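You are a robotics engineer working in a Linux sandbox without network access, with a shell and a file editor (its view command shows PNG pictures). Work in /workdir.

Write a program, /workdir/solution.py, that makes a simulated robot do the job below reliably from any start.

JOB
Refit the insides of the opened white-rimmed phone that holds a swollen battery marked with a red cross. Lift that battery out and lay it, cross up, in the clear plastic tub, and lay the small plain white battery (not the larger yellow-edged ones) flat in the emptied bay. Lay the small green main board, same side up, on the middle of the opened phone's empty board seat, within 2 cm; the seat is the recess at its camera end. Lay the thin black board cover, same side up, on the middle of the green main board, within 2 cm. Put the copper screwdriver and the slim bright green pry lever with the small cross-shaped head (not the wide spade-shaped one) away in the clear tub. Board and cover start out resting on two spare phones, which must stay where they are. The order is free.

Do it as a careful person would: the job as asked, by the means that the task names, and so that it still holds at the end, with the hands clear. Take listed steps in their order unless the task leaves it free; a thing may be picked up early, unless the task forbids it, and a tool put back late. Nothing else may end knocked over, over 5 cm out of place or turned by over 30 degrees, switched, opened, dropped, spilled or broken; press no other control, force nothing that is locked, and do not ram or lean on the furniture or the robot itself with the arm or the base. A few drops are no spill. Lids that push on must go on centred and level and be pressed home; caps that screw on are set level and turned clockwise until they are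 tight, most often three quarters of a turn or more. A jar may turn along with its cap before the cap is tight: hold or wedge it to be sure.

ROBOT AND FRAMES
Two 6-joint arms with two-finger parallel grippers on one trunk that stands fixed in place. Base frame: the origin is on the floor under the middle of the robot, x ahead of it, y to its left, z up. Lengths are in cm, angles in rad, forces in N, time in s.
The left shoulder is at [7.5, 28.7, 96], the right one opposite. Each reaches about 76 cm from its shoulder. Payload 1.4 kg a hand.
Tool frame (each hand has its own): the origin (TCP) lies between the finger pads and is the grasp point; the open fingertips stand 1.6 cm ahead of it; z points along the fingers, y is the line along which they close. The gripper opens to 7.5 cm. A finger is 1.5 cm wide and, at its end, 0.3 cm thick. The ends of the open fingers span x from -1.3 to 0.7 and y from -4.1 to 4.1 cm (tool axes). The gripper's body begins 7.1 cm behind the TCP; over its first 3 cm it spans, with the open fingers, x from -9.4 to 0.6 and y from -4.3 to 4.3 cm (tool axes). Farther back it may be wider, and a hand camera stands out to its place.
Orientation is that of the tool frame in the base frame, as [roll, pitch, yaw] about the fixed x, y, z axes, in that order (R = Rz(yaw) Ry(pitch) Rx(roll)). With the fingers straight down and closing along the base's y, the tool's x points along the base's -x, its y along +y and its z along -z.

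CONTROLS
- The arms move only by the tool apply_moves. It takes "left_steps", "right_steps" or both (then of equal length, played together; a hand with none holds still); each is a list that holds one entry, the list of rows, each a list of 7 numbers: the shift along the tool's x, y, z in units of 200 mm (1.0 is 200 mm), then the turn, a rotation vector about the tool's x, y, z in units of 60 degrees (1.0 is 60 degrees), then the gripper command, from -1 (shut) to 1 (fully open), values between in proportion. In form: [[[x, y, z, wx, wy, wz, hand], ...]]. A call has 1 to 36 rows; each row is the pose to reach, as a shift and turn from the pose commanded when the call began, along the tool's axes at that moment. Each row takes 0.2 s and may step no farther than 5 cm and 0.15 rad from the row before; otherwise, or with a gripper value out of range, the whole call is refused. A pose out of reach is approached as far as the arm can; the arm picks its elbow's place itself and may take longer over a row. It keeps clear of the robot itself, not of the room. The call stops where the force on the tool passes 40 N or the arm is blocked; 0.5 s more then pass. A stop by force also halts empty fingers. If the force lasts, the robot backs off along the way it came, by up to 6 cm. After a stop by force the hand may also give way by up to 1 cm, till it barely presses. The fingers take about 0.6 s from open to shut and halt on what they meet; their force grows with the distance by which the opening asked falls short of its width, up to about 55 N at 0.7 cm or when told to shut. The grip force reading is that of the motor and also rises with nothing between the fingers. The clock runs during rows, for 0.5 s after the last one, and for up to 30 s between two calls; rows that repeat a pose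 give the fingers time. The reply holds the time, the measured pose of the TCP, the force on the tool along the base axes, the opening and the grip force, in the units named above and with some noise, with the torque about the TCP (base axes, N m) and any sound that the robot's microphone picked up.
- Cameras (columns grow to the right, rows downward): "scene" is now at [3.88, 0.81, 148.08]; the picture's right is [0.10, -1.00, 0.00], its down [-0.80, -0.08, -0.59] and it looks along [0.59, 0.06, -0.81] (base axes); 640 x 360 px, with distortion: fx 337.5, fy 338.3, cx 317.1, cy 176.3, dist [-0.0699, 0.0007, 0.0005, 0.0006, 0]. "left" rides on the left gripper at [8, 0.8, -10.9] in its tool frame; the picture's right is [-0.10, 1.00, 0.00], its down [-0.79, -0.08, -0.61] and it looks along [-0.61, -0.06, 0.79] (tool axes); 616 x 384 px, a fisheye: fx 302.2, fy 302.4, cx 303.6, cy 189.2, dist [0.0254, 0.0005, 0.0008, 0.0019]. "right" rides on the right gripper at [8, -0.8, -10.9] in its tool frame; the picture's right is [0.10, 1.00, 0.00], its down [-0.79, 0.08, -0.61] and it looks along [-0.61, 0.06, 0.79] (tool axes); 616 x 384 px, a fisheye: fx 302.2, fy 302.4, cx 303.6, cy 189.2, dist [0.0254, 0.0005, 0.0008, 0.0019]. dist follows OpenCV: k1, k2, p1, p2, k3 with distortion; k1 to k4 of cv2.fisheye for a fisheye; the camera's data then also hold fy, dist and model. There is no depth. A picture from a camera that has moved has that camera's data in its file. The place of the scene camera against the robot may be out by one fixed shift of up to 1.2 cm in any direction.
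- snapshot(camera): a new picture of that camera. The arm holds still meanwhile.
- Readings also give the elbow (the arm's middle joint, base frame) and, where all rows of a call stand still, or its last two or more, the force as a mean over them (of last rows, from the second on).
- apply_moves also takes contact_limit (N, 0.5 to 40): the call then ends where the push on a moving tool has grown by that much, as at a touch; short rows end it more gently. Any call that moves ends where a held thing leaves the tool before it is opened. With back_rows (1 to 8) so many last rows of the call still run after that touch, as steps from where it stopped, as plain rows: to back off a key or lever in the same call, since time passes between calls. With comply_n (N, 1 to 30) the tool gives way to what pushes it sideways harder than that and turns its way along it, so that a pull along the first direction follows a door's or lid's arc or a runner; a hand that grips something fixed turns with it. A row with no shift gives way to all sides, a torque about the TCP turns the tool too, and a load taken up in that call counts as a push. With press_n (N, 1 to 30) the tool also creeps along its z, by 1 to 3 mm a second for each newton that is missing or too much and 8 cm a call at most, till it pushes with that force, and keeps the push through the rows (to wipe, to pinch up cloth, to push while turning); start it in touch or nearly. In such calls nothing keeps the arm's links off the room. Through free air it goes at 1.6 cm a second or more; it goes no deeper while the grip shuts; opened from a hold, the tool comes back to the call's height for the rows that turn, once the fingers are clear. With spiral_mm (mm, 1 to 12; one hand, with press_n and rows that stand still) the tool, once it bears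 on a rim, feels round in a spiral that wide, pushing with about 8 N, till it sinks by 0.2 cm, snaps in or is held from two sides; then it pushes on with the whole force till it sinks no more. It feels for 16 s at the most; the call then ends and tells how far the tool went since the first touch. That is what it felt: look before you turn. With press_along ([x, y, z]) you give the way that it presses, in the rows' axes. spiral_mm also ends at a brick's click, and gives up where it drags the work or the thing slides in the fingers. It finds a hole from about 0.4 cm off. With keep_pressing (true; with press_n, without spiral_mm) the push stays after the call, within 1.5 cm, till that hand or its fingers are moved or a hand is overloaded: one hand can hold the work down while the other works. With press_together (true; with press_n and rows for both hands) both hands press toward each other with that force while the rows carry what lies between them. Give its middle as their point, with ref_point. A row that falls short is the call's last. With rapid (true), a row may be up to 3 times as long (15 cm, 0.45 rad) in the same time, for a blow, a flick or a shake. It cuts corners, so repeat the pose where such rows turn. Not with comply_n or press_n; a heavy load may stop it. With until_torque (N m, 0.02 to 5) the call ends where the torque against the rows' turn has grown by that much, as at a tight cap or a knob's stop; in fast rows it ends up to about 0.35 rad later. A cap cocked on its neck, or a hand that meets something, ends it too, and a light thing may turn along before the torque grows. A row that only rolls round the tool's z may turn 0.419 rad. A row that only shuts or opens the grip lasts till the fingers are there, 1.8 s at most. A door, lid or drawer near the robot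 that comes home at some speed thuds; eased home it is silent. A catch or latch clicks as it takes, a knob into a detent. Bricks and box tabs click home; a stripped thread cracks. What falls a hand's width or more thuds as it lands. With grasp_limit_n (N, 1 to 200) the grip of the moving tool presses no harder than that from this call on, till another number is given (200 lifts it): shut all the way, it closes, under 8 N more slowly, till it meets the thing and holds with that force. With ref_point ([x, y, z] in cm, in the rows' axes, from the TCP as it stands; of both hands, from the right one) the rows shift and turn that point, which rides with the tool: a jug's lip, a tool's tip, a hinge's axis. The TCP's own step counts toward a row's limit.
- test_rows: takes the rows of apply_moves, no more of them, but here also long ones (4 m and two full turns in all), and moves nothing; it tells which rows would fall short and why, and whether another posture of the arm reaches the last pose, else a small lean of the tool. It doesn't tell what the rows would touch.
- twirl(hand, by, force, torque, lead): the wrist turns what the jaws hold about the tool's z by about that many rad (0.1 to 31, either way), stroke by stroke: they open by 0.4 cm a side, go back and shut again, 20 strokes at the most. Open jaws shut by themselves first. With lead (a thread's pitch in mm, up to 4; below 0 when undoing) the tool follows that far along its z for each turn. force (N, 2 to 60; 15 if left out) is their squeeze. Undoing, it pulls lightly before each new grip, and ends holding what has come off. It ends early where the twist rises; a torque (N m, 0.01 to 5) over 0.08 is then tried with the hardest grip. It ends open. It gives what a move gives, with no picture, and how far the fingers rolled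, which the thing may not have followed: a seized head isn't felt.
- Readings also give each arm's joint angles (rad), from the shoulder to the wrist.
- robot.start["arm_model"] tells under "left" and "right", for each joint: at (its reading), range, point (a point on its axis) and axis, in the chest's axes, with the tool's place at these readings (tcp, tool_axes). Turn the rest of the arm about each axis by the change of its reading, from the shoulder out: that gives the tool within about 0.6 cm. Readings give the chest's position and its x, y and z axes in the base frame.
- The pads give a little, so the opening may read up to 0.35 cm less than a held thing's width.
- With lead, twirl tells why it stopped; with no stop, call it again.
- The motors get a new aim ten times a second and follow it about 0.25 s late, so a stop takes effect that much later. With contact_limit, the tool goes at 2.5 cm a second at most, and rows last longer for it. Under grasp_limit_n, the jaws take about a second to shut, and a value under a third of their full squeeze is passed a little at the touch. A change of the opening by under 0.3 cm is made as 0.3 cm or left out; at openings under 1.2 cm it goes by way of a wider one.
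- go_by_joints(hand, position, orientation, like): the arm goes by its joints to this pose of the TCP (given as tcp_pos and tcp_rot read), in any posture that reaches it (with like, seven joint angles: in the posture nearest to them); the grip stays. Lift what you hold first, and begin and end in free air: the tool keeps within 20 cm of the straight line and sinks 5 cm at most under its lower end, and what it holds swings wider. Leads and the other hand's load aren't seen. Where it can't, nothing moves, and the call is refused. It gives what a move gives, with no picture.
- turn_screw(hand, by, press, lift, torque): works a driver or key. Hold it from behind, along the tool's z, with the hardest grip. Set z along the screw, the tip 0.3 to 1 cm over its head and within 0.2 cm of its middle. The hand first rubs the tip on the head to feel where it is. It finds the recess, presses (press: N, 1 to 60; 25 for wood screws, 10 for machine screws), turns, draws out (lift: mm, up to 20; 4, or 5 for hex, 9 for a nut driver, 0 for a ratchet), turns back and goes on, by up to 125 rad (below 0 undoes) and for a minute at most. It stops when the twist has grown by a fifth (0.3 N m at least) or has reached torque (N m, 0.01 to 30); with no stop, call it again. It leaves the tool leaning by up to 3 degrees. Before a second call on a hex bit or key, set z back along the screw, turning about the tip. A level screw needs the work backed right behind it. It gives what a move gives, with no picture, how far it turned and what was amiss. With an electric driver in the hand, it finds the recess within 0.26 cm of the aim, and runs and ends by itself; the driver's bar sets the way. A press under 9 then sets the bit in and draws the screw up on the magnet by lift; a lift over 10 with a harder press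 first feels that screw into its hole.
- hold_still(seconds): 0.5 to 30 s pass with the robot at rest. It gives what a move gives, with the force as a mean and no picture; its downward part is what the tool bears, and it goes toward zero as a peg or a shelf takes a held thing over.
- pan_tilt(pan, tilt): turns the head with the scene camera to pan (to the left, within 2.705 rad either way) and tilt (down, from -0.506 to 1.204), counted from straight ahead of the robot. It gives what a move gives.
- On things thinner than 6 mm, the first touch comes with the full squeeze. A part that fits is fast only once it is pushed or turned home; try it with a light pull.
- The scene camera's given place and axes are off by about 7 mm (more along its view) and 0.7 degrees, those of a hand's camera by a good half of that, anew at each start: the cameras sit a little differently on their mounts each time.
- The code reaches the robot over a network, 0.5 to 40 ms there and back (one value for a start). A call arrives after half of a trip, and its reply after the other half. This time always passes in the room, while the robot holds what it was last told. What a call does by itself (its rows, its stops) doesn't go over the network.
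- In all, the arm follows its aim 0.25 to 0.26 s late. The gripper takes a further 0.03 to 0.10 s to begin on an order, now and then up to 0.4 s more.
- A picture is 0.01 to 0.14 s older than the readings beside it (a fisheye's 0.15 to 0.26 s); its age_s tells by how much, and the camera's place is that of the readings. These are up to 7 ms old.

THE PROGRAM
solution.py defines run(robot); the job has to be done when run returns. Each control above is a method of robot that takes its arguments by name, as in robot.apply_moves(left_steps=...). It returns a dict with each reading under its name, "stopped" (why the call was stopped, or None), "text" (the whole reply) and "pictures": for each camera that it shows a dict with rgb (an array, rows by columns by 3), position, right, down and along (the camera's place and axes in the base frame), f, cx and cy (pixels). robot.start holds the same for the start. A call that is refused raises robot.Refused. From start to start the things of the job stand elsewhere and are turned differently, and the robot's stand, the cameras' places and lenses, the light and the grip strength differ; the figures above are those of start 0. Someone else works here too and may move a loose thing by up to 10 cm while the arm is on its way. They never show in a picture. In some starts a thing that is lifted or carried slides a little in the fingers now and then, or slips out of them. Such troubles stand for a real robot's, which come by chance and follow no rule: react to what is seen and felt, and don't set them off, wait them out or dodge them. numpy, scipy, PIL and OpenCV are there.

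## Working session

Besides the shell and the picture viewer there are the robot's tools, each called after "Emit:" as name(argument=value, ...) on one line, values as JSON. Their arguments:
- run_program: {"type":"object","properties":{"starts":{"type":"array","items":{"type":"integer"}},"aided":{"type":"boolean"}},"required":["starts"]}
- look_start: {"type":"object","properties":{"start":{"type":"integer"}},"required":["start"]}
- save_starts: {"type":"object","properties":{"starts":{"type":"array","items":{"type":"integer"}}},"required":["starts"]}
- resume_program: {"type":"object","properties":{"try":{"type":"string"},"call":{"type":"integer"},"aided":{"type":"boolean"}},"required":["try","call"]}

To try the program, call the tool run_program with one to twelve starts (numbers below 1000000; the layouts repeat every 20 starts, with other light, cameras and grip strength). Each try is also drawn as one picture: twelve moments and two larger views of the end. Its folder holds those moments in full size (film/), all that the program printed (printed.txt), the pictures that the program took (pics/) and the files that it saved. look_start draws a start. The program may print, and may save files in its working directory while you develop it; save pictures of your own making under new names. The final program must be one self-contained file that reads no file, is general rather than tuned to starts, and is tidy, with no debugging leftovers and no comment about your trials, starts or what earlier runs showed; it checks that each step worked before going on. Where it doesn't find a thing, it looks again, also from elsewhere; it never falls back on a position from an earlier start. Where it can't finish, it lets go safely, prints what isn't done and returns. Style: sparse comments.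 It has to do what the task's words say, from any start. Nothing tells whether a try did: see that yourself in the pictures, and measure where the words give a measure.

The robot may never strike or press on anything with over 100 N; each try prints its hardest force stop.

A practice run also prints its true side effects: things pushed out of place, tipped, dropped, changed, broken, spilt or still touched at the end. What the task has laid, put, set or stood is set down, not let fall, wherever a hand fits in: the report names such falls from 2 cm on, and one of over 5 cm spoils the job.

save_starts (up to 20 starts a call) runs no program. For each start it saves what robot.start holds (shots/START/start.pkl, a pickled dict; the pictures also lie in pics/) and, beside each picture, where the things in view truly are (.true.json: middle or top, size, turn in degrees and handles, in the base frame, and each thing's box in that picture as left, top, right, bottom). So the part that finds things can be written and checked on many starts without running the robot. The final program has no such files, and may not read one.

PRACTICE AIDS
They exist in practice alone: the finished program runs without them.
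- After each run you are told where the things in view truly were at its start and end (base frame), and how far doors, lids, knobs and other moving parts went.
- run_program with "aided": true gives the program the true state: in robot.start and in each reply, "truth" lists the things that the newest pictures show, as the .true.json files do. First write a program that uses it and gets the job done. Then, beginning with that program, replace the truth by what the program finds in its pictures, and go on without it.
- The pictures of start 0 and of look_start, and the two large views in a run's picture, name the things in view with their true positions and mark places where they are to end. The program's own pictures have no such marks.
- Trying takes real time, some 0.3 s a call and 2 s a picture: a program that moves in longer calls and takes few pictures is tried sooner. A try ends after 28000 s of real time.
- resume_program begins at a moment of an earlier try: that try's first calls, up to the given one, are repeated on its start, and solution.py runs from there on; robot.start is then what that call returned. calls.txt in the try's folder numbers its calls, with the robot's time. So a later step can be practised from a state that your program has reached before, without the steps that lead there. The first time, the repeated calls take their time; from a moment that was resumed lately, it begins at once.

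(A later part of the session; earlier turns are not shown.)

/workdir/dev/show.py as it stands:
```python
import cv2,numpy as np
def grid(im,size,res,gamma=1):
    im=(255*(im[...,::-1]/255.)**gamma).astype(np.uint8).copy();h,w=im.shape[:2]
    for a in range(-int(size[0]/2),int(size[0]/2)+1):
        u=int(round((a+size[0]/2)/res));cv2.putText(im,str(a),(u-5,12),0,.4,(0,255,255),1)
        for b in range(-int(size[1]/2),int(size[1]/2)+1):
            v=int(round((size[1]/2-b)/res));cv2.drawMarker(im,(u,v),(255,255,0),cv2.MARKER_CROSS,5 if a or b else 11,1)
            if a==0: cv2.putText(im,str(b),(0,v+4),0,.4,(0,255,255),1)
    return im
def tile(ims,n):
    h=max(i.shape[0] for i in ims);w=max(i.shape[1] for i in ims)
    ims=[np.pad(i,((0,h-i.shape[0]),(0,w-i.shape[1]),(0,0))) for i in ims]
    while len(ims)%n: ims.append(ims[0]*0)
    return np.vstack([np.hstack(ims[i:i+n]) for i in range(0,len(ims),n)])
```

```bash
cd /workdir/dev; cat src/60_job.py; cat wrap.py; cat build.sh
```

```text
# ---------------------------------------------------------------- the job

ENDS, SIDES = (0.0, np.pi), (np.pi / 2, -np.pi / 2)
# turns: of the hand against the thing; along: where it is pinched; spare: extra opening;
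# force: of the grip; push: how far the hand is told to go beyond what its fingertips stand on.
Grip = namedtuple("Grip", "turns along spare force push")
GRIPS = {
    "screwdriver": Grip(ENDS, -0.5, 1.8, 15, 0.6),
    "pry lever": Grip(ENDS, 0.3, 1.8, 12, 0.6),
    "swollen battery": Grip(ENDS, 0.0, 0.8, 12, 1.5),
    "white battery": Grip(ENDS, 0.0, 1.3, 12, 0.6),
    "main board": Grip(ENDS + SIDES, 0.0, 0.9, 8, 0.6),
    "board cover": Grip(ENDS, 0.0, 0.6, 8, 0.6),
}
AFTER = {"white battery": "swollen battery", "board cover": "main board"}
LEANS = np.radians([0, 6, 12, 18, 24, 29, 34, 38, 42, 46, -7, -14, -21])
# A pose at which a thing may end, in the frame of another thing or of the table (None).
Goal = namedtuple("Goal", "cost anchor pose")
Plan = namedtuple("Plan", "cost arm grasp width goal")


def pinch(point, turn, lean):
    """The hand's pose that has the lowest part of its fingertips at this point."""
    hand = pointing((0, 0, 0), turn, lean)
    corners = hand([TIP, TIP * (-1, 1, 1)])
    share = np.clip(0.5 + 4 * lean, 0, 1)
    return hand.shifted(point - np.r_[(share * corners[0] + (1 - share) * corners[1])[:2], corners[:, 2].min()])


def depth_inside(points, pose, size, radius=0.7):
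    """How far points lie inside the rounded outline of a thing, seen from above."""
    beyond = abs(pose.inverse()(points)[..., :2]) - size[:2] / 2 + radius
    return radius - norm(np.maximum(beyond, 0)) - np.minimum(beyond.max(-1), 0)


class Job:
    def __init__(self, robot):
        self.robot, self.bench = robot, Bench(robot)
        self.poses, self.finished = self.bench.poses, self.bench.carriers

    def resolve(self, goal):
        return self.poses[goal.anchor] @ goal.pose if goal.anchor else goal.pose

    def goals(self, name):
        if name == "white battery":
            return [Goal(0, "phone", BAY)]
        if name == "main board":
            return [Goal(0.3 * (turn in ENDS), "phone", SEAT @ lying(0, 0, 0, turn)) for turn in SIDES + ENDS]
        if name == "board cover":
            return [Goal(0, "phone", SEAT @ lying(0, 0, 0.2, turn)) for turn in ENDS]
        if name == "swollen battery":
            return [Goal(abs(y), "tub", lying(0, y, 1.7, turn)) for y in (0, -1.2, 1.2) for turn in ENDS + SIDES]
        stowed = [self.poses["tub"].inverse()(self.poses[other].p)[1] for other in ("screwdriver", "pry lever")
                  if other != name and other in self.finished]
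        return [Goal(cost + sum(abs(y - taken) < 1 for taken in stowed), "tub", lying(0, y, 1.7, turn))
                for cost, y in ((0, -3.6), (0, 3.6), (2, -2), (2, 2)) for turn in ENDS]

    def in_place(self, name):
        pose = self.poses[name]
        if name == "white battery":
            off = (self.poses["phone"] @ BAY).inverse() @ pose
            trace("   off", off.p, np.degrees(off.yaw), np.degrees(off.tilt))
            return abs(off.p[0]) < 0.24 and abs(off.p[1]) < 0.33 and abs(off.yaw) < 0.06
        if name in ("main board", "board cover"):
            below = self.poses["main board"] if name == "board cover" else self.poses["phone"] @ SEAT
            trace("   off", pose.p - below.p)
            return norm((pose.p - below.p)[:2]) < 0.8
        tub = SHAPES["tub"]
        return depth_inside(SHAPES[name].solid(pose), self.poses["tub"], tub.size).min() > 0.3

    # ---- planning

    def footing_cost(self, name, hand, width):
        """Whether a finger would have to climb the edge of a spare phone as it closes."""
        cost = 0.0
        for spare in self.bench.spares:
            for sign in (-1, 1):
                shut, wide = (depth_inside(hand([(x, sign * gap / 2, 1.6) for x in (0, 0.6)]), spare,
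                                           SHAPES["spare phone"].size).max()
                              for gap in (width, width + GRIPS[name].spare))
                cost += 2 * ramp(shut, -0.4, -0.1) * ramp(wide, 0.45, 0.1)
        return cost

    def workable(self, arm, hand, gap, room=0.13):
        x, y, z = (hand.inverse() @ self.poses["tub"])(SHAPES["tub"].points).T
        back = 1.6 - z
        touching = (back > -0.5) & (x < 1.1) & (x > -1.2 - 0.9 * back) & (abs(y) < gap / 2 + 0.6 + 0.3 * back)
        touching |= norm(np.c_[x, y, z] - arm.mount.p) < 4
        return not touching.any() and arm.reaches(hand, room)

    def plan(self, name, pose, goals, limit=np.inf):
        """The cheapest way to take a thing from this pose to one of the goals, or None."""
        grip, size, options = GRIPS[name], SHAPES[name].size, []
        for turn, lean, shift in product(grip.turns, LEANS, (0, -1, 1) if name == "main board" else (0,)):
            width = {"pry lever": 0.7}.get(name, size[int(turn in ENDS)])
            grasp = pinch((grip.along + shift * np.cos(turn), shift * np.sin(turn), 0), turn, lean)
            cost = (8 if lean > 0 else 20) * lean ** 2 + 0.3 * abs(shift) + self.footing_cost(name, pose @ grasp, width)
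            for arm in self.bench.arms:
                far = 0.01 * norm(pose.p - arm.chain.points[0]) + 0.1 * arm.parked
                options += [Plan(cost + far + goal.cost, arm, grasp, width, goal) for goal in goals]
        can_pick = {}
        for plan in sorted(options, key=lambda plan: plan.cost):
            if plan.cost > limit:
                break
            if (plan.arm, plan.grasp) not in can_pick:
                can_pick[plan.arm, plan.grasp] = self.workable(plan.arm, pose @ plan.grasp, plan.width + grip.spare)
            if can_pick[plan.arm, plan.grasp]:
                if self.workable(plan.arm, self.resolve(plan.goal) @ plan.grasp, plan.width):
                    return plan
        return None

    def free_places(self, name):
        """Places on the table near the phone with room for a thing and the fingers."""
        others = [(pose, SHAPES[other].size) for other, pose in self.poses.items() if other != name]
        others += [(pose, SHAPES["spare phone"].size) for pose in self.bench.spares]
        middle = self.bench.cloth.middle
        places = plane_grid(middle[:2] - (7, 32), middle[:2] + (12, 32), 1.0, TABLE).reshape(-1, 3)
        room = np.min([-depth_inside(places, *other) for other in others], axis=0)
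        places, kept = places[room > 5.6], []
        for place in places[np.argsort(norm(places - self.poses["phone"].p))]:
            if all(norm(place - other) > 9 for other in kept):
                kept.append(place)
        return kept[:4]

    def route(self, name):
        """A direct plan, or else one that first lays the thing where it can be gripped anew."""
        pose, goals = self.poses[name], self.goals(name)
        best = self.plan(name, pose, goals)
        for place in self.free_places(name) if best is None or best.cost > 5 else ():
            for turn in np.arange(8) * np.pi / 4:
                stop = lying(*place, self.poses["phone"].yaw + turn)
                limit = min(best.cost - 3.5, 4.5) if best else 4.5
                onward = self.plan(name, stop, goals, limit)
                first = onward and self.plan(name, pose, [Goal(onward.cost + 3, None, stop)], best.cost if best else 12)
                best = first or best
            if best and not best.goal.anchor:
                break
        if best is None:
            raise Failed(f"no hand can take the {name} to its place")
        trace("  plan", name, best.arm.side, best.cost, "lean", np.degrees(np.arcsin(-best.grasp.R[2, 0])), "width", best.width, best.goal.anchor, best.goal.pose.p, best.goal.pose.yaw)
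        return best

    # ---- handling

    @staticmethod
    def hover(arm, goal, aim, height, within):
        """Brings the hand to a height over the goal, which aim() finds anew in a fresh picture."""
        for k in range(6):
            arm.settle(goal.shifted(UP * height), within)
            goal = aim()
            trace("   hover", miss(arm.pose, goal.shifted(UP * height)) * DEG)
            if arm.is_at(goal.shifted(UP * height), (1.3 + 0.3 * k) * within):
                break
        return goal

    def touch_down(self, arm, goal, aim, height, within, beyond, push=0.6):
        for k in range(4):
            arm.lower(self.hover(arm, goal, aim, height, within), beyond, push)
            goal = aim()
            trace("   touch", miss(arm.pose, goal) * DEG, "tip", arm.pose(TIP))
            if arm.is_at(goal, (1.8 + 0.3 * k) * within + (0, 0, np.inf, np.inf, np.inf, 0)):
                break
        return goal

    def pick(self, name):
        """Lifts a thing and gives the plan for it."""
        bench, grip = self.bench, GRIPS[name]
        plan = self.route(name)
        for _ in range(4):
            arm, expected = plan.arm, self.poses[name]
            arm.opening = FULL_GAP
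            bench.travel(arm, (expected @ plan.grasp).shifted(UP * 5))
            pose = bench.spot(bench.look(arm), name)
            if norm(pose.p - expected.p) < 2 and abs(wrap(pose.yaw - expected.yaw)) < 0.15:
                if self.workable(arm, pose @ plan.grasp, plan.width + grip.spare, 0.06):
                    break
            plan = self.route(name)
        else:
            raise Failed(f"the {name} does not stay in sight")

        def aim():
            found = bench.spot(bench.look(arm), name, trust=0.5)
            if norm(found.p - pose.p) > 2:
                raise Failed(f"the {name} has moved")
            return found @ plan.grasp

        arm.opening = min(plan.width + grip.spare, FULL_GAP)
        within = CENTRED if grip.spare < 1.5 else ROUGH
        goal = self.touch_down(arm, pose @ plan.grasp, aim, SHAPES[name].size[2] + 0.8, within, 0.3, grip.push)
        if miss(arm.pose, goal)[2] > 0.6:
            arm.settle(goal.shifted(-0.25 * UP), np.minimum(within, 0.15))
        arm.grip(grip.force)
        trace("   gripped", arm.gap)
        if abs(arm.gap - plan.width) > 0.6:
            raise Failed(f"the fingers missed the {name}")
        arm.load = arm.pose.inverse() @ self.poses[name]
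        arm.rise(0.6, pace=0.15)
        arm.rise(1.2, pace=1.0)
        trace("   lifted", arm.gap)
        if abs(arm.gap - plan.width) > 0.45:
            raise Failed(f"the {name} did not come up")
        return plan

    def look_loaded(self, arm, name):
        """Takes a picture, notes how the thing sits in the fingers and gives the rest of the view."""
        shape = SHAPES[name]
        self.poses[name] = arm.pose @ arm.load
        view = self.bench.look(arm)
        tilt = 0.08 if shape.size[1] > 2 else 1e-3
        self.poses[name] = arm.pose @ arm.load
        found = self.bench.near(view, name, (1, 1, 0.15, tilt, 0.08, 0.1), 1.0)
        trace_sighting(self.bench, name, found, "held")
        if found.score > 0.7 * Bench.SURE[name]:
            self.poses[name], arm.load = found.pose, arm.pose.inverse() @ found.pose
        return view.without([shape.solid(self.poses[name], 0.1)], 1)

    def place(self, name, plan):
        arm, bench, anchor = plan.arm, self.bench, plan.goal.anchor

        def target():
            return self.resolve(plan.goal) @ arm.load.inverse()

        def aim():
            view = self.look_loaded(arm, name)
            if anchor:
                bench.spot(view, anchor, trust=0.5)
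            return arm.eased(target())

        self.look_loaded(arm, name)
        goal = target()
        for _ in range(3):
            way = np.linspace(arm.pose(TIP), goal(TIP), 20)
            near_tub = depth_inside(way, self.poses["tub"], SHAPES["tub"].size).max() > -norm(SHAPES[name].size) / 2 - 1
            height = TABLE + (5.0 if near_tub else 3.0)
            above = goal.shifted(UP * (height - goal(TIP)[2]))
            bench.travel(arm, above, height, pace=2.5)
            goal = aim()
            if norm(miss(arm.pose, goal)[:2]) < 1.5:
                break
        if anchor != "phone":
            self.touch_down(arm, goal, aim, 1.5, ROUGH, 1.6)
        elif name == "main board":
            self.touch_down(arm, goal, aim, 1.0, FINE * (1.4, 2, 2, 1, 1, 2), 0.3)
        else:
            # The fingers have no room beside this one, so they stop at the phone's rim.
            goal = self.hover(arm, goal, aim, 1.2, ROUGH)
            rim = TABLE + SHAPES["phone"].size[2] + 0.1
            self.hover(arm, goal, aim, max(rim - goal([TIP, TIP * (-1, 1, 1)])[:, 2].min(), 0.1), FINE)
        arm.release(0.6)
        arm.rise(1.0, pace=0.5)
        arm.rise(3.5, rest=2)
        arm.release(FULL_GAP)
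        view = bench.look(arm)
        if anchor:
            bench.spot(view, anchor, trust=0.5)
        bench.spot(view, name, trust=0.7)

    def let_go(self):
        """Sets down whatever a hand still holds and lifts the hands clear."""
        for arm in self.bench.arms:
            if arm.parked:
                continue
            with suppress(Failed, self.robot.Refused):
                if arm.load and arm.gap > 0.3:
                    arm.lower(arm.pose, 8)
            with suppress(Failed, self.robot.Refused):
                if arm.opening == 0:
                    arm.release(0.8)
                arm.rise(max(TABLE + 7 - arm.pose(TIP)[2], 0.5))
            if arm.adrift:
                arm.park()

    def carry(self, name):
        plan = self.pick(name)
        try:
            self.place(name, plan)
        finally:
            if plan.arm.opening == 0:
                held = plan.arm.pose @ plan.grasp.inverse()
                self.poses[name] = lying(*held.p[:2], TABLE + 0.5, held.yaw)

    def transfer(self, name):
        lost = []
        for _ in range(8):
            try:
                while lost:
                    self.bench.find(lost[0])
                    del lost[0]
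                if self.in_place(name):
                    self.bench.carriers[name] = self.goals(name)[0].anchor
                    return
                self.carry(name)
            except (Failed, self.robot.Refused) as trouble:
                print(f"{name}: {trouble}")
                trace("TROUBLE", name, trouble)
                self.let_go()
                if lost:
                    return
                lost = list(dict.fromkeys([getattr(trouble, "thing", name), name]))

    def run(self):
        self.bench.survey()
        for name in GRIPS:
            trace("=====", name)
            if name not in AFTER or AFTER[name] in self.finished:
                self.transfer(name)
        self.bench.scene()


def run(robot):
    job = Job(robot)
    try:
        job.run()
    except (Failed, robot.Refused) as trouble:
        print("Stopped:", trouble)
        job.let_go()
    left = [name for name in GRIPS if name not in job.finished]
    print("Not done: " + ", ".join(left) if left else "All six things are in place.")


# ================================================================ dev wrapper
import pickle, sys, time, traceback
np.set_printoptions(precision=2, suppress=True, linewidth=200)
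DEG = np.array([1, 1, 1, 57.3, 57.3, 57.3])
NOTES = []
class Spy:
    def __init__(s, robot):
        s.robot = robot; s.start = robot.start; s.Refused = robot.Refused; s.log = [('start', {}, robot.start)]
    def __getattr__(s, name):
        def call(**kw):
            r = getattr(s.robot, name)(**kw); s.log.append((name, kw, r))
            extra = {k: v for k, v in r.items() if k not in s.start and 'mean' not in k and 'allow' not in k and k != 'taken'}
            if extra or r.get('stopped'): trace('!!', name, r.get('stopped'), extra)
            return r
        return call
def trace(*a):
    print('[%d]' % (len(SPY.log) - 1), *[round(float(x), 2) if isinstance(x, (float, np.floating)) else x for x in a], file=OUT)
def pack(f): return None if f is None else (f.p, f.R)
def trace_view(bench, arm, view, guess):
    idx = next(i for i in range(len(SPY.log) - 1, 0, -1) if SPY.log[i][0] == 'snapshot' and np.array_equal(list(SPY.log[i][2]['pictures'].values())[0]['rgb'][:20], view.rgb[:20]))
    NOTES.append(('view', idx, arm.side, pack(view.pose), pack(arm.mount), view.gap, view.q, {k: pack(v) for k, v in bench.poses.items()}, pack(arm.load), pack(guess), pack(bench.cloth.view.pose), view.alike))
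    trace('    view', idx, arm.side[0], view.alike, guess.step_to(view.pose) * DEG)
TRUE = {'phone': 'opened phone', 'tub': 'parts tub', 'white battery': 'spare battery'}
def trace_sighting(bench, name, s, tag):
    t = SPY.log[-1][2].get('truth') or []
    t = [x for x in (t if isinstance(t, list) else t['things']) if x['name'] == TRUE.get(name, name) and 'centre' in x]
    NOTES.append(('sight', len(SPY.log) - 1, name, pack(s.pose), s.score, tag))
    trace('    see', name, tag, 'score', s.score, 'seen', s.seen, s.pose.p, 'yaw', np.degrees(s.pose.yaw), 'tilt', np.degrees(s.pose.tilt), *(['true', t[0]['centre'], t[0].get('foot_top_z')] if t else []))
_run = run
def run(robot):
    global SPY, OUT
    SPY = Spy(robot); OUT = open('out.txt', 'w', buffering=1); t = time.process_time()
    try: _run(SPY)
    finally:
        trace('cpu', time.process_time() - t); pickle.dump(SPY.log, open('log.pkl', 'wb')); pickle.dump(NOTES, open('notes.pkl', 'wb'))
cd /workdir/dev
if [ "$1" = final ]; then cat src/*.py | grep -v '^ *trace\(_[a-z]*\)\?(' > ../solution.py; else cat src/*.py $2 wrap.py > ../solution.py; fi
python -c "compile(open('/workdir/solution.py').read(),'s','exec')"; wc ../solution.py
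```

```bash
cd /workdir; cat dev/lib.py dev/pics.py; for s in 0 9 13 14; do echo "=== $s"; awk '/===== white/{f=1} /===== main/{f=0} f' runs/012_start$s/out.txt | grep -v ' view ' | grep -v ' see ' | cut -c1-150 | head -40; done
```

```text
import os
os.environ['OMP_NUM_THREADS']=os.environ['OPENBLAS_NUM_THREADS']='1'
import glob,pickle,sys,time,json
for _f in sorted(glob.glob('/workdir/dev/src/*.py')): exec(compile(open(_f).read(),_f,'exec'))
np.set_printoptions(precision=2,suppress=True,linewidth=200)
from show import grid as gridded, tile
def ortho(v,pose,size,res,z=0,g=1):
    a=np.arange(-size[0]/2,size[0]/2+1e-6,res);b=np.arange(-size[1]/2,size[1]/2+1e-6,res);A,B=np.meshgrid(a,-b)
    return gridded(np.clip(sample(v.rgb,v.project(pose(np.stack([A,B,A*0+z],-1))),cv2.INTER_CUBIC),0,255),size,res,g)
def layout(s):
    T={}
    for f in glob.glob(f'/workdir/shots/{s%20}/pics/*.true.json'):
        for t in json.load(open(f))['things']:
            if 'centre' in t and 'yaw' in t:T[t['name']]=t
    c=T['opened phone']['centre']
    T['small phone']=dict(centre=[c[0]+9,c[1]+13,76.5],size=[5.9,11.6,1],yaw=0,foot_top_z=[76,77])
    return T
def true_solids(T):
    out=[]
    for n,t in T.items():
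        s=t['size'][:2] if n!='screwdriver' else [1,13]
        out.append(lying(*t['centre'][:2],0,np.radians(t['yaw']))([(a*(s[0]/2+.7),b*(s[1]/2+.7),z) for a in(-1,1) for b in(-1,1) for z in(76,t['foot_top_z'][1])]))
    return out
NAMES={'phone':('opened phone',90,0),'tub':('parts tub',0,0),'swollen battery':('swollen battery',90,-.22),'white battery':('spare battery',90,-.22),'main board':('main board',0,0),'board cover':('board cover',90,0),'screwdriver':('screwdriver',90,-.4),'pry lever':('pry lever',-90,0),'spare phone':('small phone',90,0)}
def true_pose(T,n):
    k,dy,dx=NAMES[n];t=T[k];f=lying(*t['centre'][:2],{'screwdriver':76.2,'swollen battery':76.35}.get(n,t['foot_top_z'][0]),np.radians(t['yaw']+dy));return f@Frame((dx,0,0))
def overlay(s,size=None,res=.02,g=.8):
    sh=s.shape;size=size or tuple(np.ceil(sh.size[:2]+1.5));v=s.view;z=np.median(sh.points[:,2])
    im=ortho(v,s.pose,size,res,z,g)
    P,_=sh.edges(s.pose,v.pose,0);inv=s.pose.inverse();P=inv(P);c=inv(v.pose.p);P=c+(P-c)*((z-c[2])/(P[:,2]-c[2]))[:,None]
    for p,m,w in zip(P,s.marks,s.shown): cv2.circle(im,(int(round((p[0]+size[0]/2)/res)),int(round((size[1]/2-p[1])/res))),2,(128,128,128) if not w else (0,255,0) if m>.5 else (255,0,255),-1)
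    return im
def segments(sh):
    key=np.c_[sh.out[:,:2].round(2),sh.channel,sh.sign,(sh.points*sh.out).sum(1).round(2),sh.points[:,2]]
    return np.r_[0,np.cumsum(abs(np.diff(key,axis=0)).max(1)>1e-3)]
def regress(sights,minn=1):
    sh=sights[0].shape;seg=segments(sh);rows=[]
    for s in sights:
        v=s.view;px=norm(s.pose.p-v.pose.p)/v.focal[0]
        P,ac,off,st,shown=s.measure(px,3.5);out=sh.out@s.pose.R.T;u=v.project(P)
        a=((v.project(P+1e-3*out)-u)*ac).sum(1)*1e3;b=((v.project(P+1e-3*s.pose.R[:,2])-u)*ac).sum(1)*1e3
        wall=(((v.pose.p-P)*out).sum(1)>0)&(sh.foot!=sh.points[:,2])
        rows.append(np.c_[seg,a,b*~wall,b*wall,off,st*shown])
    R=np.vstack(rows);o=[]
    for k in range(seg.max()+1):
        r=R[R[:,0]==k];x=np.zeros(3);m=seg==k
        if m.sum()<minn:continue
        for _ in range(8):
            w=r[:,5]/(1+(r[:,4]-r[:,1:4]@x)**2)/m.sum();x=np.linalg.solve((r[:,1:4].T*w)@r[:,1:4]+np.diag([1,8,8]),(r[:,1:4].T*w)@r[:,4])
        o.append('c%d%+d(%.2f %.2f %.2f)n(%.1f %.1f): d%+.2f z%+.2f f%+.2f s%.1f'%(sh.channel[m][0],sh.sign[m][0],*sh.points[m].mean(0),*sh.out[m][0,:2],*x,r[:,5].mean()))
    for i in range(0,len(o),3):print('  '+' | '.join(o[i:i+3]))

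def trace(*a): pass
trace_view=trace_sighting=trace
def unpack(t): return None if t is None else Frame(*t)
class Run:
    def __init__(s,name):
        s.name=name;d=f'/workdir/runs/{name}/';s.L=pickle.load(open(d+'log.pkl','rb'));s.N=pickle.load(open(d+'notes.pkl','rb'))
        s.views={n[1]:n for n in s.N if n[0]=='view'};s.sights=[n for n in s.N if n[0]=='sight']
    def view(s,i):
        n=s.views[i];v=View(s.L[i][2]['pictures'][n[2]]);v=v.without(gripper_solids(n[5]),4,unpack(n[4]));v.pose=unpack(n[3]);v.gap=n[5];v.mount=unpack(n[4]);v.load=unpack(n[8]);v.poses={k:unpack(p) for k,p in n[7].items()};return v
    def truth(s,i):
        t=s.L[i][2].get('truth') or [];return {x['name']:x for x in (t if isinstance(t,list) else t['things']) if 'centre' in x}
    def sight(s,i,name): return unpack([n for n in s.sights if n[1]==i and n[2]==name][0][3])
def parts(s):
    kinds=np.r_[np.full(len(s.shape.points),-1),s.shape.colour]
    return {int(k):round(float(s.marks[(kinds==k)&s.shown].mean()),2) if ((kinds==k)&s.shown).any() else None for k in sorted(set(kinds))}
import sys,pickle,numpy as np,cv2
from show import tile
ims=[];cache={}
for a in sys.argv[1:]:
    if not a.isdigit(): run=a;L=pickle.load(open(f'/workdir/runs/{run}/log.pkl','rb'));continue
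    i=int(a)
    im=np.array(list(L[i][2]['pictures'].values())[0]['rgb'],np.uint8)[...,::-1].copy()
    cv2.putText(im,run[4:]+' '+a,(5,20),0,.6,(255,255,0),2);ims.append(im)
cv2.imwrite('/tmp/a.png',tile(ims,min(3,len(ims)) if len(ims)!=4 else 2))
=== 0
[87] ===== white battery
[87]    off [ -1.37 -31.33  -0.35] 94.11 0.0
[87]   plan white battery right 1.89 lean 24.0 width 5.8 phone [-1.87 -0.12  0.35] 0.0
[94]    hover [ 0.04 -0.06  0.05 -0.33  0.19  0.08]
[95]     lower 0.4 [ 0.01  0.1  -0.08  0.12 -0.01  0.1 ]
[96]     lower 1.0 [ 0.07  0.12 -0.06  0.22 -0.01  0.04]
[97]    touch [ 0.08  0.06 -0.09  0.11 -0.03  0.03] tip [ 51.99 -32.24  75.97]
[99]    gripped 5.73
[101]    lifted 5.71
[107]    hover [ 0.13  0.14  0.44 -0.09 -0.48 -0.22]
[114]    hover [ 0.01 -0.1   0.15 -0.32 -0.66 -0.19]
[125]    hover [-0.01  0.09  0.02  0.42 -0.13  0.4 ]
[130]    off [-0.51 -0.12  0.06] -0.58 0.0
[130]   plan white battery left 2.09 lean 24.0 width 5.8 phone [-1.87 -0.12  0.35] 0.0
[136]    hover [ 0.04  0.11 -0.11  0.14  0.08 -0.42]
[137]     lower 0.4 [ 0.1  -0.01 -0.25 -0.12 -0.16  0.03]
[138]     lower 1.0 [-0.    0.06 -0.18 -0.01  0.07  0.07]
[139]    touch [ 0.02  0.07 -0.23 -0.17  0.15 -0.05] tip [53.39 -0.8  76.64]
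[141]    gripped 6.15
[143]    lifted 6.15
[151]    hover [ 0.65  0.39  0.31  0.14 -0.8   1.64]
[155]    hover [ 0.7   0.39  0.27  0.03 -0.51  1.65]
[159]    hover [ 0.68  0.37  0.23 -0.27 -0.56  1.24]
[164]    hover [ 0.73  0.37  0.15 -0.22 -0.57  1.41]
[168]    hover [ 0.76  0.36  0.16  0.09 -0.78  1.1 ]
[173]    hover [ 0.81  0.37  0.19 -0.05 -0.97  1.26]
[185]    hover [ 0.56  0.26  0.08  0.44 -0.79 -0.74]
[197]    hover [ 0.58  0.27  0.12  0.16 -1.58 -0.38]
[209]    hover [ 0.53  0.29  0.24  0.04 -1.33 -0.14]
[221]    hover [ 0.52  0.31  0.11  0.89 -1.02  1.3 ]
[233]    hover [ 1.16  0.26  0.08 -1.19 -1.27 -0.63]
[245]    hover [ 1.05  0.46 -0.11  0.68 -2.21  1.88]
[250]    off [-1.65 -0.43  0.73] -0.19 0.0
[250]   plan white battery left 3.41 lean 34.0 width 5.8 phone [-1.87 -0.12  0.35] 0.0
[254]    hover [-0.03 -0.09 -0.48 -0.12  0.01 -0.03]
[256]    hover [-0.08  0.   -0.26 -0.05  0.12 -0.11]
[257]     lower 0.4 [ 0.03  0.01  0.26 -0.14 -0.33  0.1 ]
[258]     lower 1.0 [-0.1  -0.1   0.29 -0.32  0.36 -0.13]
[259]    touch [ 0.13  0.04  0.12 -0.31  0.44 -0.01] tip [57.83  4.14 76.66]
[261]    gripped 6.13
=== 9
[94] ===== white battery
[94]    off [ -4.52 -28.52  -0.35] -39.17 0.0
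[94]   plan white battery right 2.45 lean 29.0 width 5.8 phone [-1.87 -0.12  0.35] 0.0
[98]    hover [-0.06  0.14 -0.19 -0.13  0.28  0.2 ]
[102]    hover [ 0.32  0.13  0.09  0.19 -0.06 -0.19]
[103]     lower 0.4 [ 0.24  0.1  -0.1   0.31 -0.16 -0.26]
[104]     lower 1.0 [ 0.25  0.09 -0.1   0.32 -0.15 -0.37]
[105]    touch [ 0.32  0.07 -0.09  0.28 -0.05 -0.22] tip [ 40.33 -19.4   76.01]
[107]    gripped 5.74
[109]    lifted 5.72
[114]    hover [ 0.15  0.29  0.17  0.11 -0.34 -0.16]
[117]    hover [ 0.14 -0.09  0.12 -0.05 -0.35 -0.11]
[119]    hover [ 0.16 -0.01  0.05  0.67 -0.27  1.06]
[126]    hover [ 0.03  0.07  0.11  0.04 -0.53 -0.65]
[131]    off [-0.68 -0.12  0.13] 0.44 0.0
[131]   plan white battery left 0.56 lean -0.0 width 5.8 phone [-1.87 -0.12  0.35] 0.0
[137]    hover [ 0.04  0.24 -0.2   0.61  0.21  0.1 ]
[140]    hover [-0.11 -0.12  0.01 -0.12 -0.05 -0.29]
[141]     lower 0.4 [-0.2   0.06 -0.46  0.3   0.47  0.07]
[142]     lower 1.0 [-0.22  0.03 -0.4  -0.06  0.59  0.07]
[143]    touch [-0.26 -0.04 -0.59 -0.2   0.65 -0.18] tip [44.5   9.39 76.63]
[145]    gripped 6.16
[147]    lifted 6.16
[158]    hover [ 0.93  0.59 -0.02  0.14 -0.04  1.95]
[162]    hover [ 0.75  0.54  0.19 -0.21 -2.01  0.99]
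[166]    hover [ 0.73  0.54  0.27 -0.16 -1.14  1.09]
[171]    hover [ 0.77  0.57  0.11  0.48 -0.53  2.28]
[174]    hover [ 0.74  0.54  0.05 -0.62 -0.3   1.4 ]
[180]    hover [ 0.81  0.6  -0.15  0.56 -0.24  1.85]
[190]    hover [ 0.86  0.66 -0.13  0.01 -0.12  2.8 ]
[202]    hover [ 0.88  0.68 -0.21  0.42 -0.23  2.58]
[214]    hover [ 0.93  0.7  -0.27  0.45 -0.34  2.75]
[226]    hover [ 1.08  0.72 -0.4  -0.12  0.72  2.1 ]
[238]    hover [ 1.11  0.71 -0.48  0.47 -1.08  1.48]
[243]    off [-1.72 -0.78  2.01] -0.92 0.0
[243]   plan white battery left 1.43 lean -0.0 width 5.8 phone [-1.87 -0.12  0.35] 0.0
[247]    hover [-0.09  0.06 -0.24 -0.1  -0.02 -0.03]
[248]     lower 0.4 [-0.18  0.04  0.18 -0.04  0.23 -0.13]
[249]     lower 1.0 [-0.05  0.09  0.87  0.03  0.24 -0.01]
[250]    touch [0.37 0.09 0.31 0.05 0.34 1.12] tip [51.81 18.95 77.49]
=== 13
[98] ===== white battery
[98]    off [ -5.5  -26.91  -0.35] -69.78 0.0
[98]   plan white battery right 0.35 lean -0.0 width 5.8 phone [-1.87 -0.12  0.35] 0.0
[102]    hover [-0.05 -0.13 -0.13 -0.04  0.03  0.01]
[103]     lower 0.4 [-0.03 -0.08 -0.19 -0.15 -0.09  0.02]
[104]     lower 1.0 [-0.03 -0.07 -0.15 -0.03  0.03  0.03]
[105]    touch [-0.01 -0.08 -0.22 -0.05  0.05 -0.14] tip [ 35.45 -37.54  75.88]
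[107]    gripped 5.75
[109]    lifted 5.75
[111] !! apply_moves stopped in row 17 (right hand): the held thing left the tool; the commanded pose is now the measured one {'stopped in row 17 (rig
[111] TROUBLE white battery the right arm stopped short: stopped in row 17 (right hand): the held thing left the tool; the commanded pose is now the m
[117]    off [-0.09 -8.85 -0.54] -2.54 0.0
[117]   plan white battery right 1.8 lean 24.0 width 5.8 phone [-1.87 -0.12  0.35] 0.0
[121]    hover [ 0.12  0.09  0.04  0.07 -0.16  0.3 ]
[122]     lower 0.4 [ 0.07  0.02 -0.1   0.17 -0.32  0.06]
[123]     lower 1.0 [ 0.05  0.06 -0.06  0.17 -0.32  0.17]
[124]    touch [ 0.36  0.04 -0.09  0.17 -0.32 -0.02] tip [ 40.98 -19.99  76.09]
[126]    gripped 5.73
[128]    lifted 5.73
[133]    hover [0.02 0.23 0.19 0.19 0.15 0.37]
[143]    hover [ 0.15 -0.01  0.03  0.01 -0.45 -0.19]
[145]    hover [-0.36 -0.07  0.1  -0.18 -1.6  -0.43]
[157]    hover [ 0.08  0.04  0.01  0.3  -0.48  0.09]
[162]    off [-0.56 -0.05  0.08] -0.06 0.0
[162]   plan white battery right 0.42 lean -0.0 width 5.8 phone [-1.87 -0.12  0.35] 0.0
[164] TROUBLE white battery the white battery is not where it was
[176]    off [-0.47  0.07 -0.12] 0.23 0.0
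[176]   plan white battery right 0.42 lean -0.0 width 5.8 phone [-1.87 -0.12  0.35] 0.0
[180]    hover [-0.04  0.02 -0.06 -0.14  0.2  -0.18]
[181]     lower 0.4 [ 0.01 -0.04 -0.2  -0.15  0.08 -0.17]
[182]     lower 1.0 [-0.02 -0.03 -0.16 -0.26  0.08 -0.06]
[183]    touch [-0.03  0.02 -0.22 -0.31  0.13  0.02] tip [ 39.83 -11.14  76.67]
[185]    gripped 6.17
[187]    lifted 6.16
[190] TROUBLE white battery the phone is not where it was
[191]     lower 0.4 [ 0.12  0.04  0.48  0.06 -0.11 -0.17]
[192]     lower 1.0 [ 0.13  0.13  1.26  0.29 -0.4   0.18]
[193]     lower 1.6 [ 0.17  0.05  1.84  0.29 -0.39 -0.22]
[194]     lower 2.2 [ 0.19  0.16  2.13  0.4  -0.51  0.12]
[195]     lower 2.8 [ 0.17  0.09  2.3   0.28 -0.33 -0.11]
=== 14
[107] ===== white battery
[107]    off [  0.84 -31.65  -0.35] -78.23 0.0
[107]   plan white battery right 0.49 lean -0.0 width 5.8 phone [-1.87 -0.12  0.35] 0.0
[111]    hover [-0.16  0.09 -0.01 -0.02  0.   -0.22]
[112]     lower 0.4 [-0.19 -0.02 -0.09 -0.15  0.25  0.18]
[113]     lower 1.0 [-0.19 -0.03 -0.07 -0.15  0.13  0.06]
[114]    touch [-0.21  0.05 -0.07 -0.11  0.12  0.07] tip [ 50.04 -39.68  76.13]
[116]    gripped 5.75
[118]    lifted 5.75
[123]    hover [-0.05  0.21 -0.11  0.16  0.16  0.17]
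[128]    hover [-0.03  0.03  0.11 -0.03 -1.87 -0.23]
[133]    hover [-0.08 -0.07  0.16 -0.06 -0.28 -0.08]
[138]    off [ 0.14 -0.09 -0.26] 0.88 0.0
```

```bash
cd /workdir; for a in "0 113 130" "9 118 131" "13 144 176" "14 127 160"; do set -- $a; echo "=== $1"; awk -F'[][]' -v a=$2 -v b=$3 '$2>=a && $2<=b' runs/012_start$1/out.txt | grep -v ' view ' | cut -c1-170; done
```

```text
=== 0
[114]     see white battery held score 0.81 seen 0.8 [53.82 -0.51 76.56] yaw 0.51 tilt 0.74 true [54.1, 0.1, 76.9] [76.7, 77.2]
[114]     see phone near score 0.64 seen 0.63 [55.71 -0.48 76.  ] yaw 0.31 tilt 0.0 true [56.2, 0.2, 76.4] [76.0, 76.7]
[114]    hover [ 0.01 -0.1   0.15 -0.32 -0.66 -0.19]
[125]     see white battery held score 0.84 seen 0.8 [53.81 -0.64 76.69] yaw -0.07 tilt 0.44 true [54.1, -0.1, 77.1] [76.7, 77.4]
[125]     see phone near score 0.7 seen 0.66 [55.66 -0.42 76.  ] yaw 0.33 tilt 0.0 true [56.2, 0.2, 76.4] [76.0, 76.7]
[125]    hover [-0.01  0.09  0.02  0.42 -0.13  0.4 ]
[130]     see phone near score 0.84 seen 1.0 [55.72 -0.46 76.  ] yaw 0.13 tilt 0.0 true [56.2, 0.2, 76.4] [76.0, 76.7]
[130]     see white battery near score 0.71 seen 1.0 [53.34 -0.7  76.41] yaw -0.46 tilt 0.0 true [54.1, -0.1, 76.7] [76.3, 77.1]
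[130]    off [-0.51 -0.12  0.06] -0.58 0.0
[130]   plan white battery left 2.09 lean 24.0 width 5.8 phone [-1.87 -0.12  0.35] 0.0
=== 9
[119]     see white battery held score 0.86 seen 0.8 [44.85  9.54 76.64] yaw -0.17 tilt 0.72 true [43.8, 10.0, 77.0] [76.6, 77.3]
[119]     see phone near score 0.61 seen 0.62 [46.88  9.69 76.  ] yaw 0.89 tilt 0.0 true [46.1, 10.2, 76.4] [76.0, 76.7]
[119]    hover [ 0.16 -0.01  0.05  0.67 -0.27  1.06]
[126]     see white battery held score 0.83 seen 0.79 [44.97  9.51 76.58] yaw 1.54 tilt 0.54 true [43.9, 9.9, 76.9] [76.7, 77.2]
[126]     see phone near score 0.7 seen 0.67 [46.87  9.73 76.  ] yaw 0.88 tilt 0.0 true [46.1, 10.2, 76.4] [76.0, 76.7]
[126]    hover [ 0.03  0.07  0.11  0.04 -0.53 -0.65]
[131]     see phone near score 0.86 seen 1.0 [46.9   9.67 76.  ] yaw 0.66 tilt 0.0 true [46.1, 10.2, 76.4] [76.0, 76.7]
[131]     see white battery near score 0.72 seen 1.0 [44.35  9.4  76.48] yaw 1.1 tilt 0.0 true [43.9, 9.9, 76.7] [76.4, 77.1]
[131]    off [-0.68 -0.12  0.13] 0.44 0.0
[131]   plan white battery left 0.56 lean -0.0 width 5.8 phone [-1.87 -0.12  0.35] 0.0
=== 13
[145]     see white battery held score 0.85 seen 0.81 [ 41.32 -11.02  76.6 ] yaw 1.01 tilt 1.61 true [39.3, -9.9, 77.0] [76.7, 77.2]
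[145]     see phone near score 0.64 seen 0.64 [ 42.84 -10.96  76.  ] yaw 0.58 tilt 0.0 true [41.0, -9.9, 76.4] [76.0, 76.7]
[145]    hover [-0.36 -0.07  0.1  -0.18 -1.6  -0.43]
[157]     see white battery held score 0.86 seen 0.8 [ 40.83 -11.13  76.69] yaw 0.5 tilt 0.57 true [38.8, -10.1, 77.0] [76.8, 77.3]
[157]     see phone near score 0.66 seen 0.63 [ 42.78 -10.95  76.  ] yaw 0.59 tilt 0.0 true [40.9, -9.9, 76.4] [76.0, 76.7]
[157]    hover [ 0.08  0.04  0.01  0.3  -0.48  0.09]
[162]     see phone near score 0.88 seen 1.0 [ 42.92 -10.93  76.  ] yaw 0.7 tilt 0.0 true [40.9, -9.9, 76.4] [76.0, 76.7]
[162]     see white battery near score 0.69 seen 1.0 [ 40.49 -11.13  76.43] yaw 0.64 tilt 0.0 true [38.8, -10.1, 76.7] [76.3, 77.1]
[162]    off [-0.56 -0.05  0.08] -0.06 0.0
[162]   plan white battery right 0.42 lean -0.0 width 5.8 phone [-1.87 -0.12  0.35] 0.0
[164]     see white battery near score 0.55 seen 1.0 [ 40.44 -11.11  76.47] yaw 0.89 tilt 0.0 true [38.8, -10.1, 76.7] [76.3, 77.1]
[164]     see white battery wide score 0.59 seen 1.0 [ 40.08 -11.12  76.37] yaw -178.96 tilt 0.0 true [38.8, -10.1, 76.7] [76.3, 77.1]
[164] TROUBLE white battery the white battery is not where it was
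[167]     see white battery near score 0.53 seen 1.0 [ 40.44 -11.12  76.48] yaw 0.85 tilt 0.0 true [38.8, -10.1, 76.7] [76.3, 77.1]
[167]     see white battery wide score 0.57 seen 1.0 [48.55 -9.73 75.2 ] yaw 0.77 tilt 0.0 true [38.8, -10.1, 76.7] [76.3, 77.1]
[167]     see white battery near score 0.56 seen 1.0 [ 40.42 -11.12  76.51] yaw 0.78 tilt 0.0 true [38.8, -10.1, 76.7] [76.3, 77.1]
[167]     see white battery wide score 0.55 seen 1.0 [ 39.96 -11.25  77.79] yaw 90.46 tilt 0.0 true [38.8, -10.1, 76.7] [76.3, 77.1]
[172]     see white battery near score 0.52 seen 1.0 [ 40.67 -11.11  76.15] yaw 1.46 tilt 0.0 true [38.8, -10.1, 76.7] [76.3, 77.1]
[172]     see white battery wide score 0.57 seen 1.0 [ 40.09 -11.1   76.42] yaw -179.08 tilt 0.0 true [38.8, -10.1, 76.7] [76.3, 77.1]
[172]     see white battery near score 0.52 seen 1.0 [ 40.42 -11.1   76.5 ] yaw 0.89 tilt 0.0 true [38.8, -10.1, 76.7] [76.3, 77.1]
[172]     see white battery wide score 0.54 seen 1.0 [ 40.09 -11.1   76.44] yaw -179.17 tilt 0.0 true [38.8, -10.1, 76.7] [76.3, 77.1]
[174]     see white battery near score 0.5 seen 1.0 [ 50.18 -26.28  76.76] yaw -3.63 tilt 0.0 true [38.8, -10.1, 76.7] [76.3, 77.1]
[174]     see white battery wide score 0.25 seen 1.0 [ 52.58 -26.15  76.08] yaw 86.71 tilt 0.0 true [38.8, -10.1, 76.7] [76.3, 77.1]
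[174]     see white battery near score 0.25 seen 1.0 [ 52.08 -26.4   76.78] yaw -3.58 tilt 0.0 true [38.8, -10.1, 76.7] [76.3, 77.1]
[174]     see white battery wide score 0.24 seen 0.99 [ 49.8  -22.86  77.03] yaw 176.51 tilt 0.0 true [38.8, -10.1, 76.7] [76.3, 77.1]
[176]     see white battery near score 0.83 seen 1.0 [ 40.57 -11.    76.23] yaw 0.93 tilt 0.0 true [38.8, -10.1, 76.7] [76.3, 77.1]
[176]    off [-0.47  0.07 -0.12] 0.23 0.0
[176]   plan white battery right 0.42 lean -0.0 width 5.8 phone [-1.87 -0.12  0.35] 0.0
=== 14
[128]     see white battery held score 0.68 seen 0.79 [49.96 -8.9  76.64] yaw 0.96 tilt 1.87 true [49.4, -10.1, 76.9] [76.7, 77.2]
[128]     see phone near score 0.67 seen 0.55 [51.8  -8.73 76.  ] yaw 0.73 tilt 0.0 true [51.1, -10.0, 76.4] [76.0, 76.7]
[128]    hover [-0.03  0.03  0.11 -0.03 -1.87 -0.23]
[133]     see white battery held score 0.66 seen 0.79 [49.91 -8.89 76.6 ] yaw 0.73 tilt 0.29 true [49.3, -10.1, 76.9] [76.6, 77.2]
[133]     see phone near score 0.67 seen 0.51 [51.69 -8.82 76.  ] yaw 0.65 tilt 0.0 true [51.1, -10.0, 76.4] [76.0, 76.7]
[133]    hover [-0.08 -0.07  0.16 -0.06 -0.28 -0.08]
[138]     see phone near score 0.84 seen 1.0 [51.68 -8.63 76.  ] yaw 0.39 tilt 0.0 true [51.0, -9.9, 76.4] [76.0, 76.7]
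[138]     see white battery near score 0.68 seen 1.0 [49.95 -8.85 76.09] yaw 1.27 tilt 0.0 true [49.3, -10.1, 76.6] [76.3, 76.8]
[138]    off [ 0.14 -0.09 -0.26] 0.88 0.0
[138] ===== main board
[138]    off [4.38 9.47 0.68]
[138]   plan main board right 6.08 lean 38.0 width 5.0 phone [4.42 0.   0.32] 1.57
[140]     see main board near score 0.73 seen 1.0 [60.67  1.1  76.85] yaw 64.02 tilt 0.0 true [60.0, -0.4, 77.1] [77.0, 77.2]
[142]     see main board near score 0.56 seen 1.0 [60.58  1.01 76.96] yaw 64.21 tilt 0.0 true [60.0, -0.4, 77.1] [77.0, 77.2]
[142]    hover [ 0.01  0.09 -0.17  0.2   0.1   0.03]
[143]     lower 0.4 [-0.02  0.05 -0.04  0.21  0.1   0.03]
[144]     lower 1.0 [-0.22  0.15 -0.01  0.34  0.57  0.14]
[145]     see main board near score 0.44 seen 1.0 [60.56  0.98 77.02] yaw 64.19 tilt 0.0 true [60.0, -0.4, 77.1] [77.0, 77.2]
[145]    touch [-0.18  0.13 -0.05  0.32  0.57  0.07] tip [60.31  0.19 77.07]
[147]    gripped 4.94
[149]    lifted 4.94
[150]     see main board held score 0.51 seen 0.91 [60.26  0.96 77.71] yaw 63.48 tilt 1.64 true [59.7, -0.4, 77.7] [77.5, 77.9]
[152]     see main board held score 0.3 seen 0.91 [55.86 -8.54 78.53] yaw 90.32 tilt 0.64 true [55.3, -9.8, 78.6] [78.5, 78.7]
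[152]     see phone near score 0.42 seen 0.79 [51.46 -8.62 76.  ] yaw -0.59 tilt 0.0 true [51.0, -9.9, 76.4] [76.0, 76.7]
[154]     see main board held score 0.42 seen 0.9 [55.86 -8.7  77.29] yaw 89.24 tilt 0.43 true [55.3, -10.0, 77.4] [77.3, 77.5]
[154]     see phone near score 0.37 seen 0.73 [51.43 -8.65 76.  ] yaw -1.85 tilt 0.0 true [51.0, -9.9, 76.4] [76.0, 76.7]
[154]    hover [-0.1   0.02  0.02 -0.06 -0.42 -1.09]
[155]     lower 0.4 [-0.12  0.13 -0.26 -0.03  0.5  -0.08]
[156]     lower 1.0 [-0.31  0.1  -0.22 -0.09  0.62  0.26]
[157]     see main board held score 0.53 seen 0.91 [55.97 -8.38 76.58] yaw 87.93 tilt 1.18 true [55.4, -10.0, 76.8] [76.6, 76.9]
[157]     see phone near score 0.26 seen 0.68 [51.58 -8.61 76.  ] yaw -0.5 tilt 0.0 true [51.0, -9.9, 76.4] [76.0, 76.7]
[157]     see phone wide score 0.26 seen 0.68 [51.58 -8.61 76.  ] yaw -0.5 tilt 0.0 true [51.0, -9.9, 76.4] [76.0, 76.7]
[157]    touch [-0.27 -0.06 -0.25 -1.09  0.45  1.57] tip [55.96 -9.32 76.64]
```

```bash
cd /workdir/dev; python pics.py 012_start0 125 130 012_start9 126 131; 
```

```text
(no output)
```

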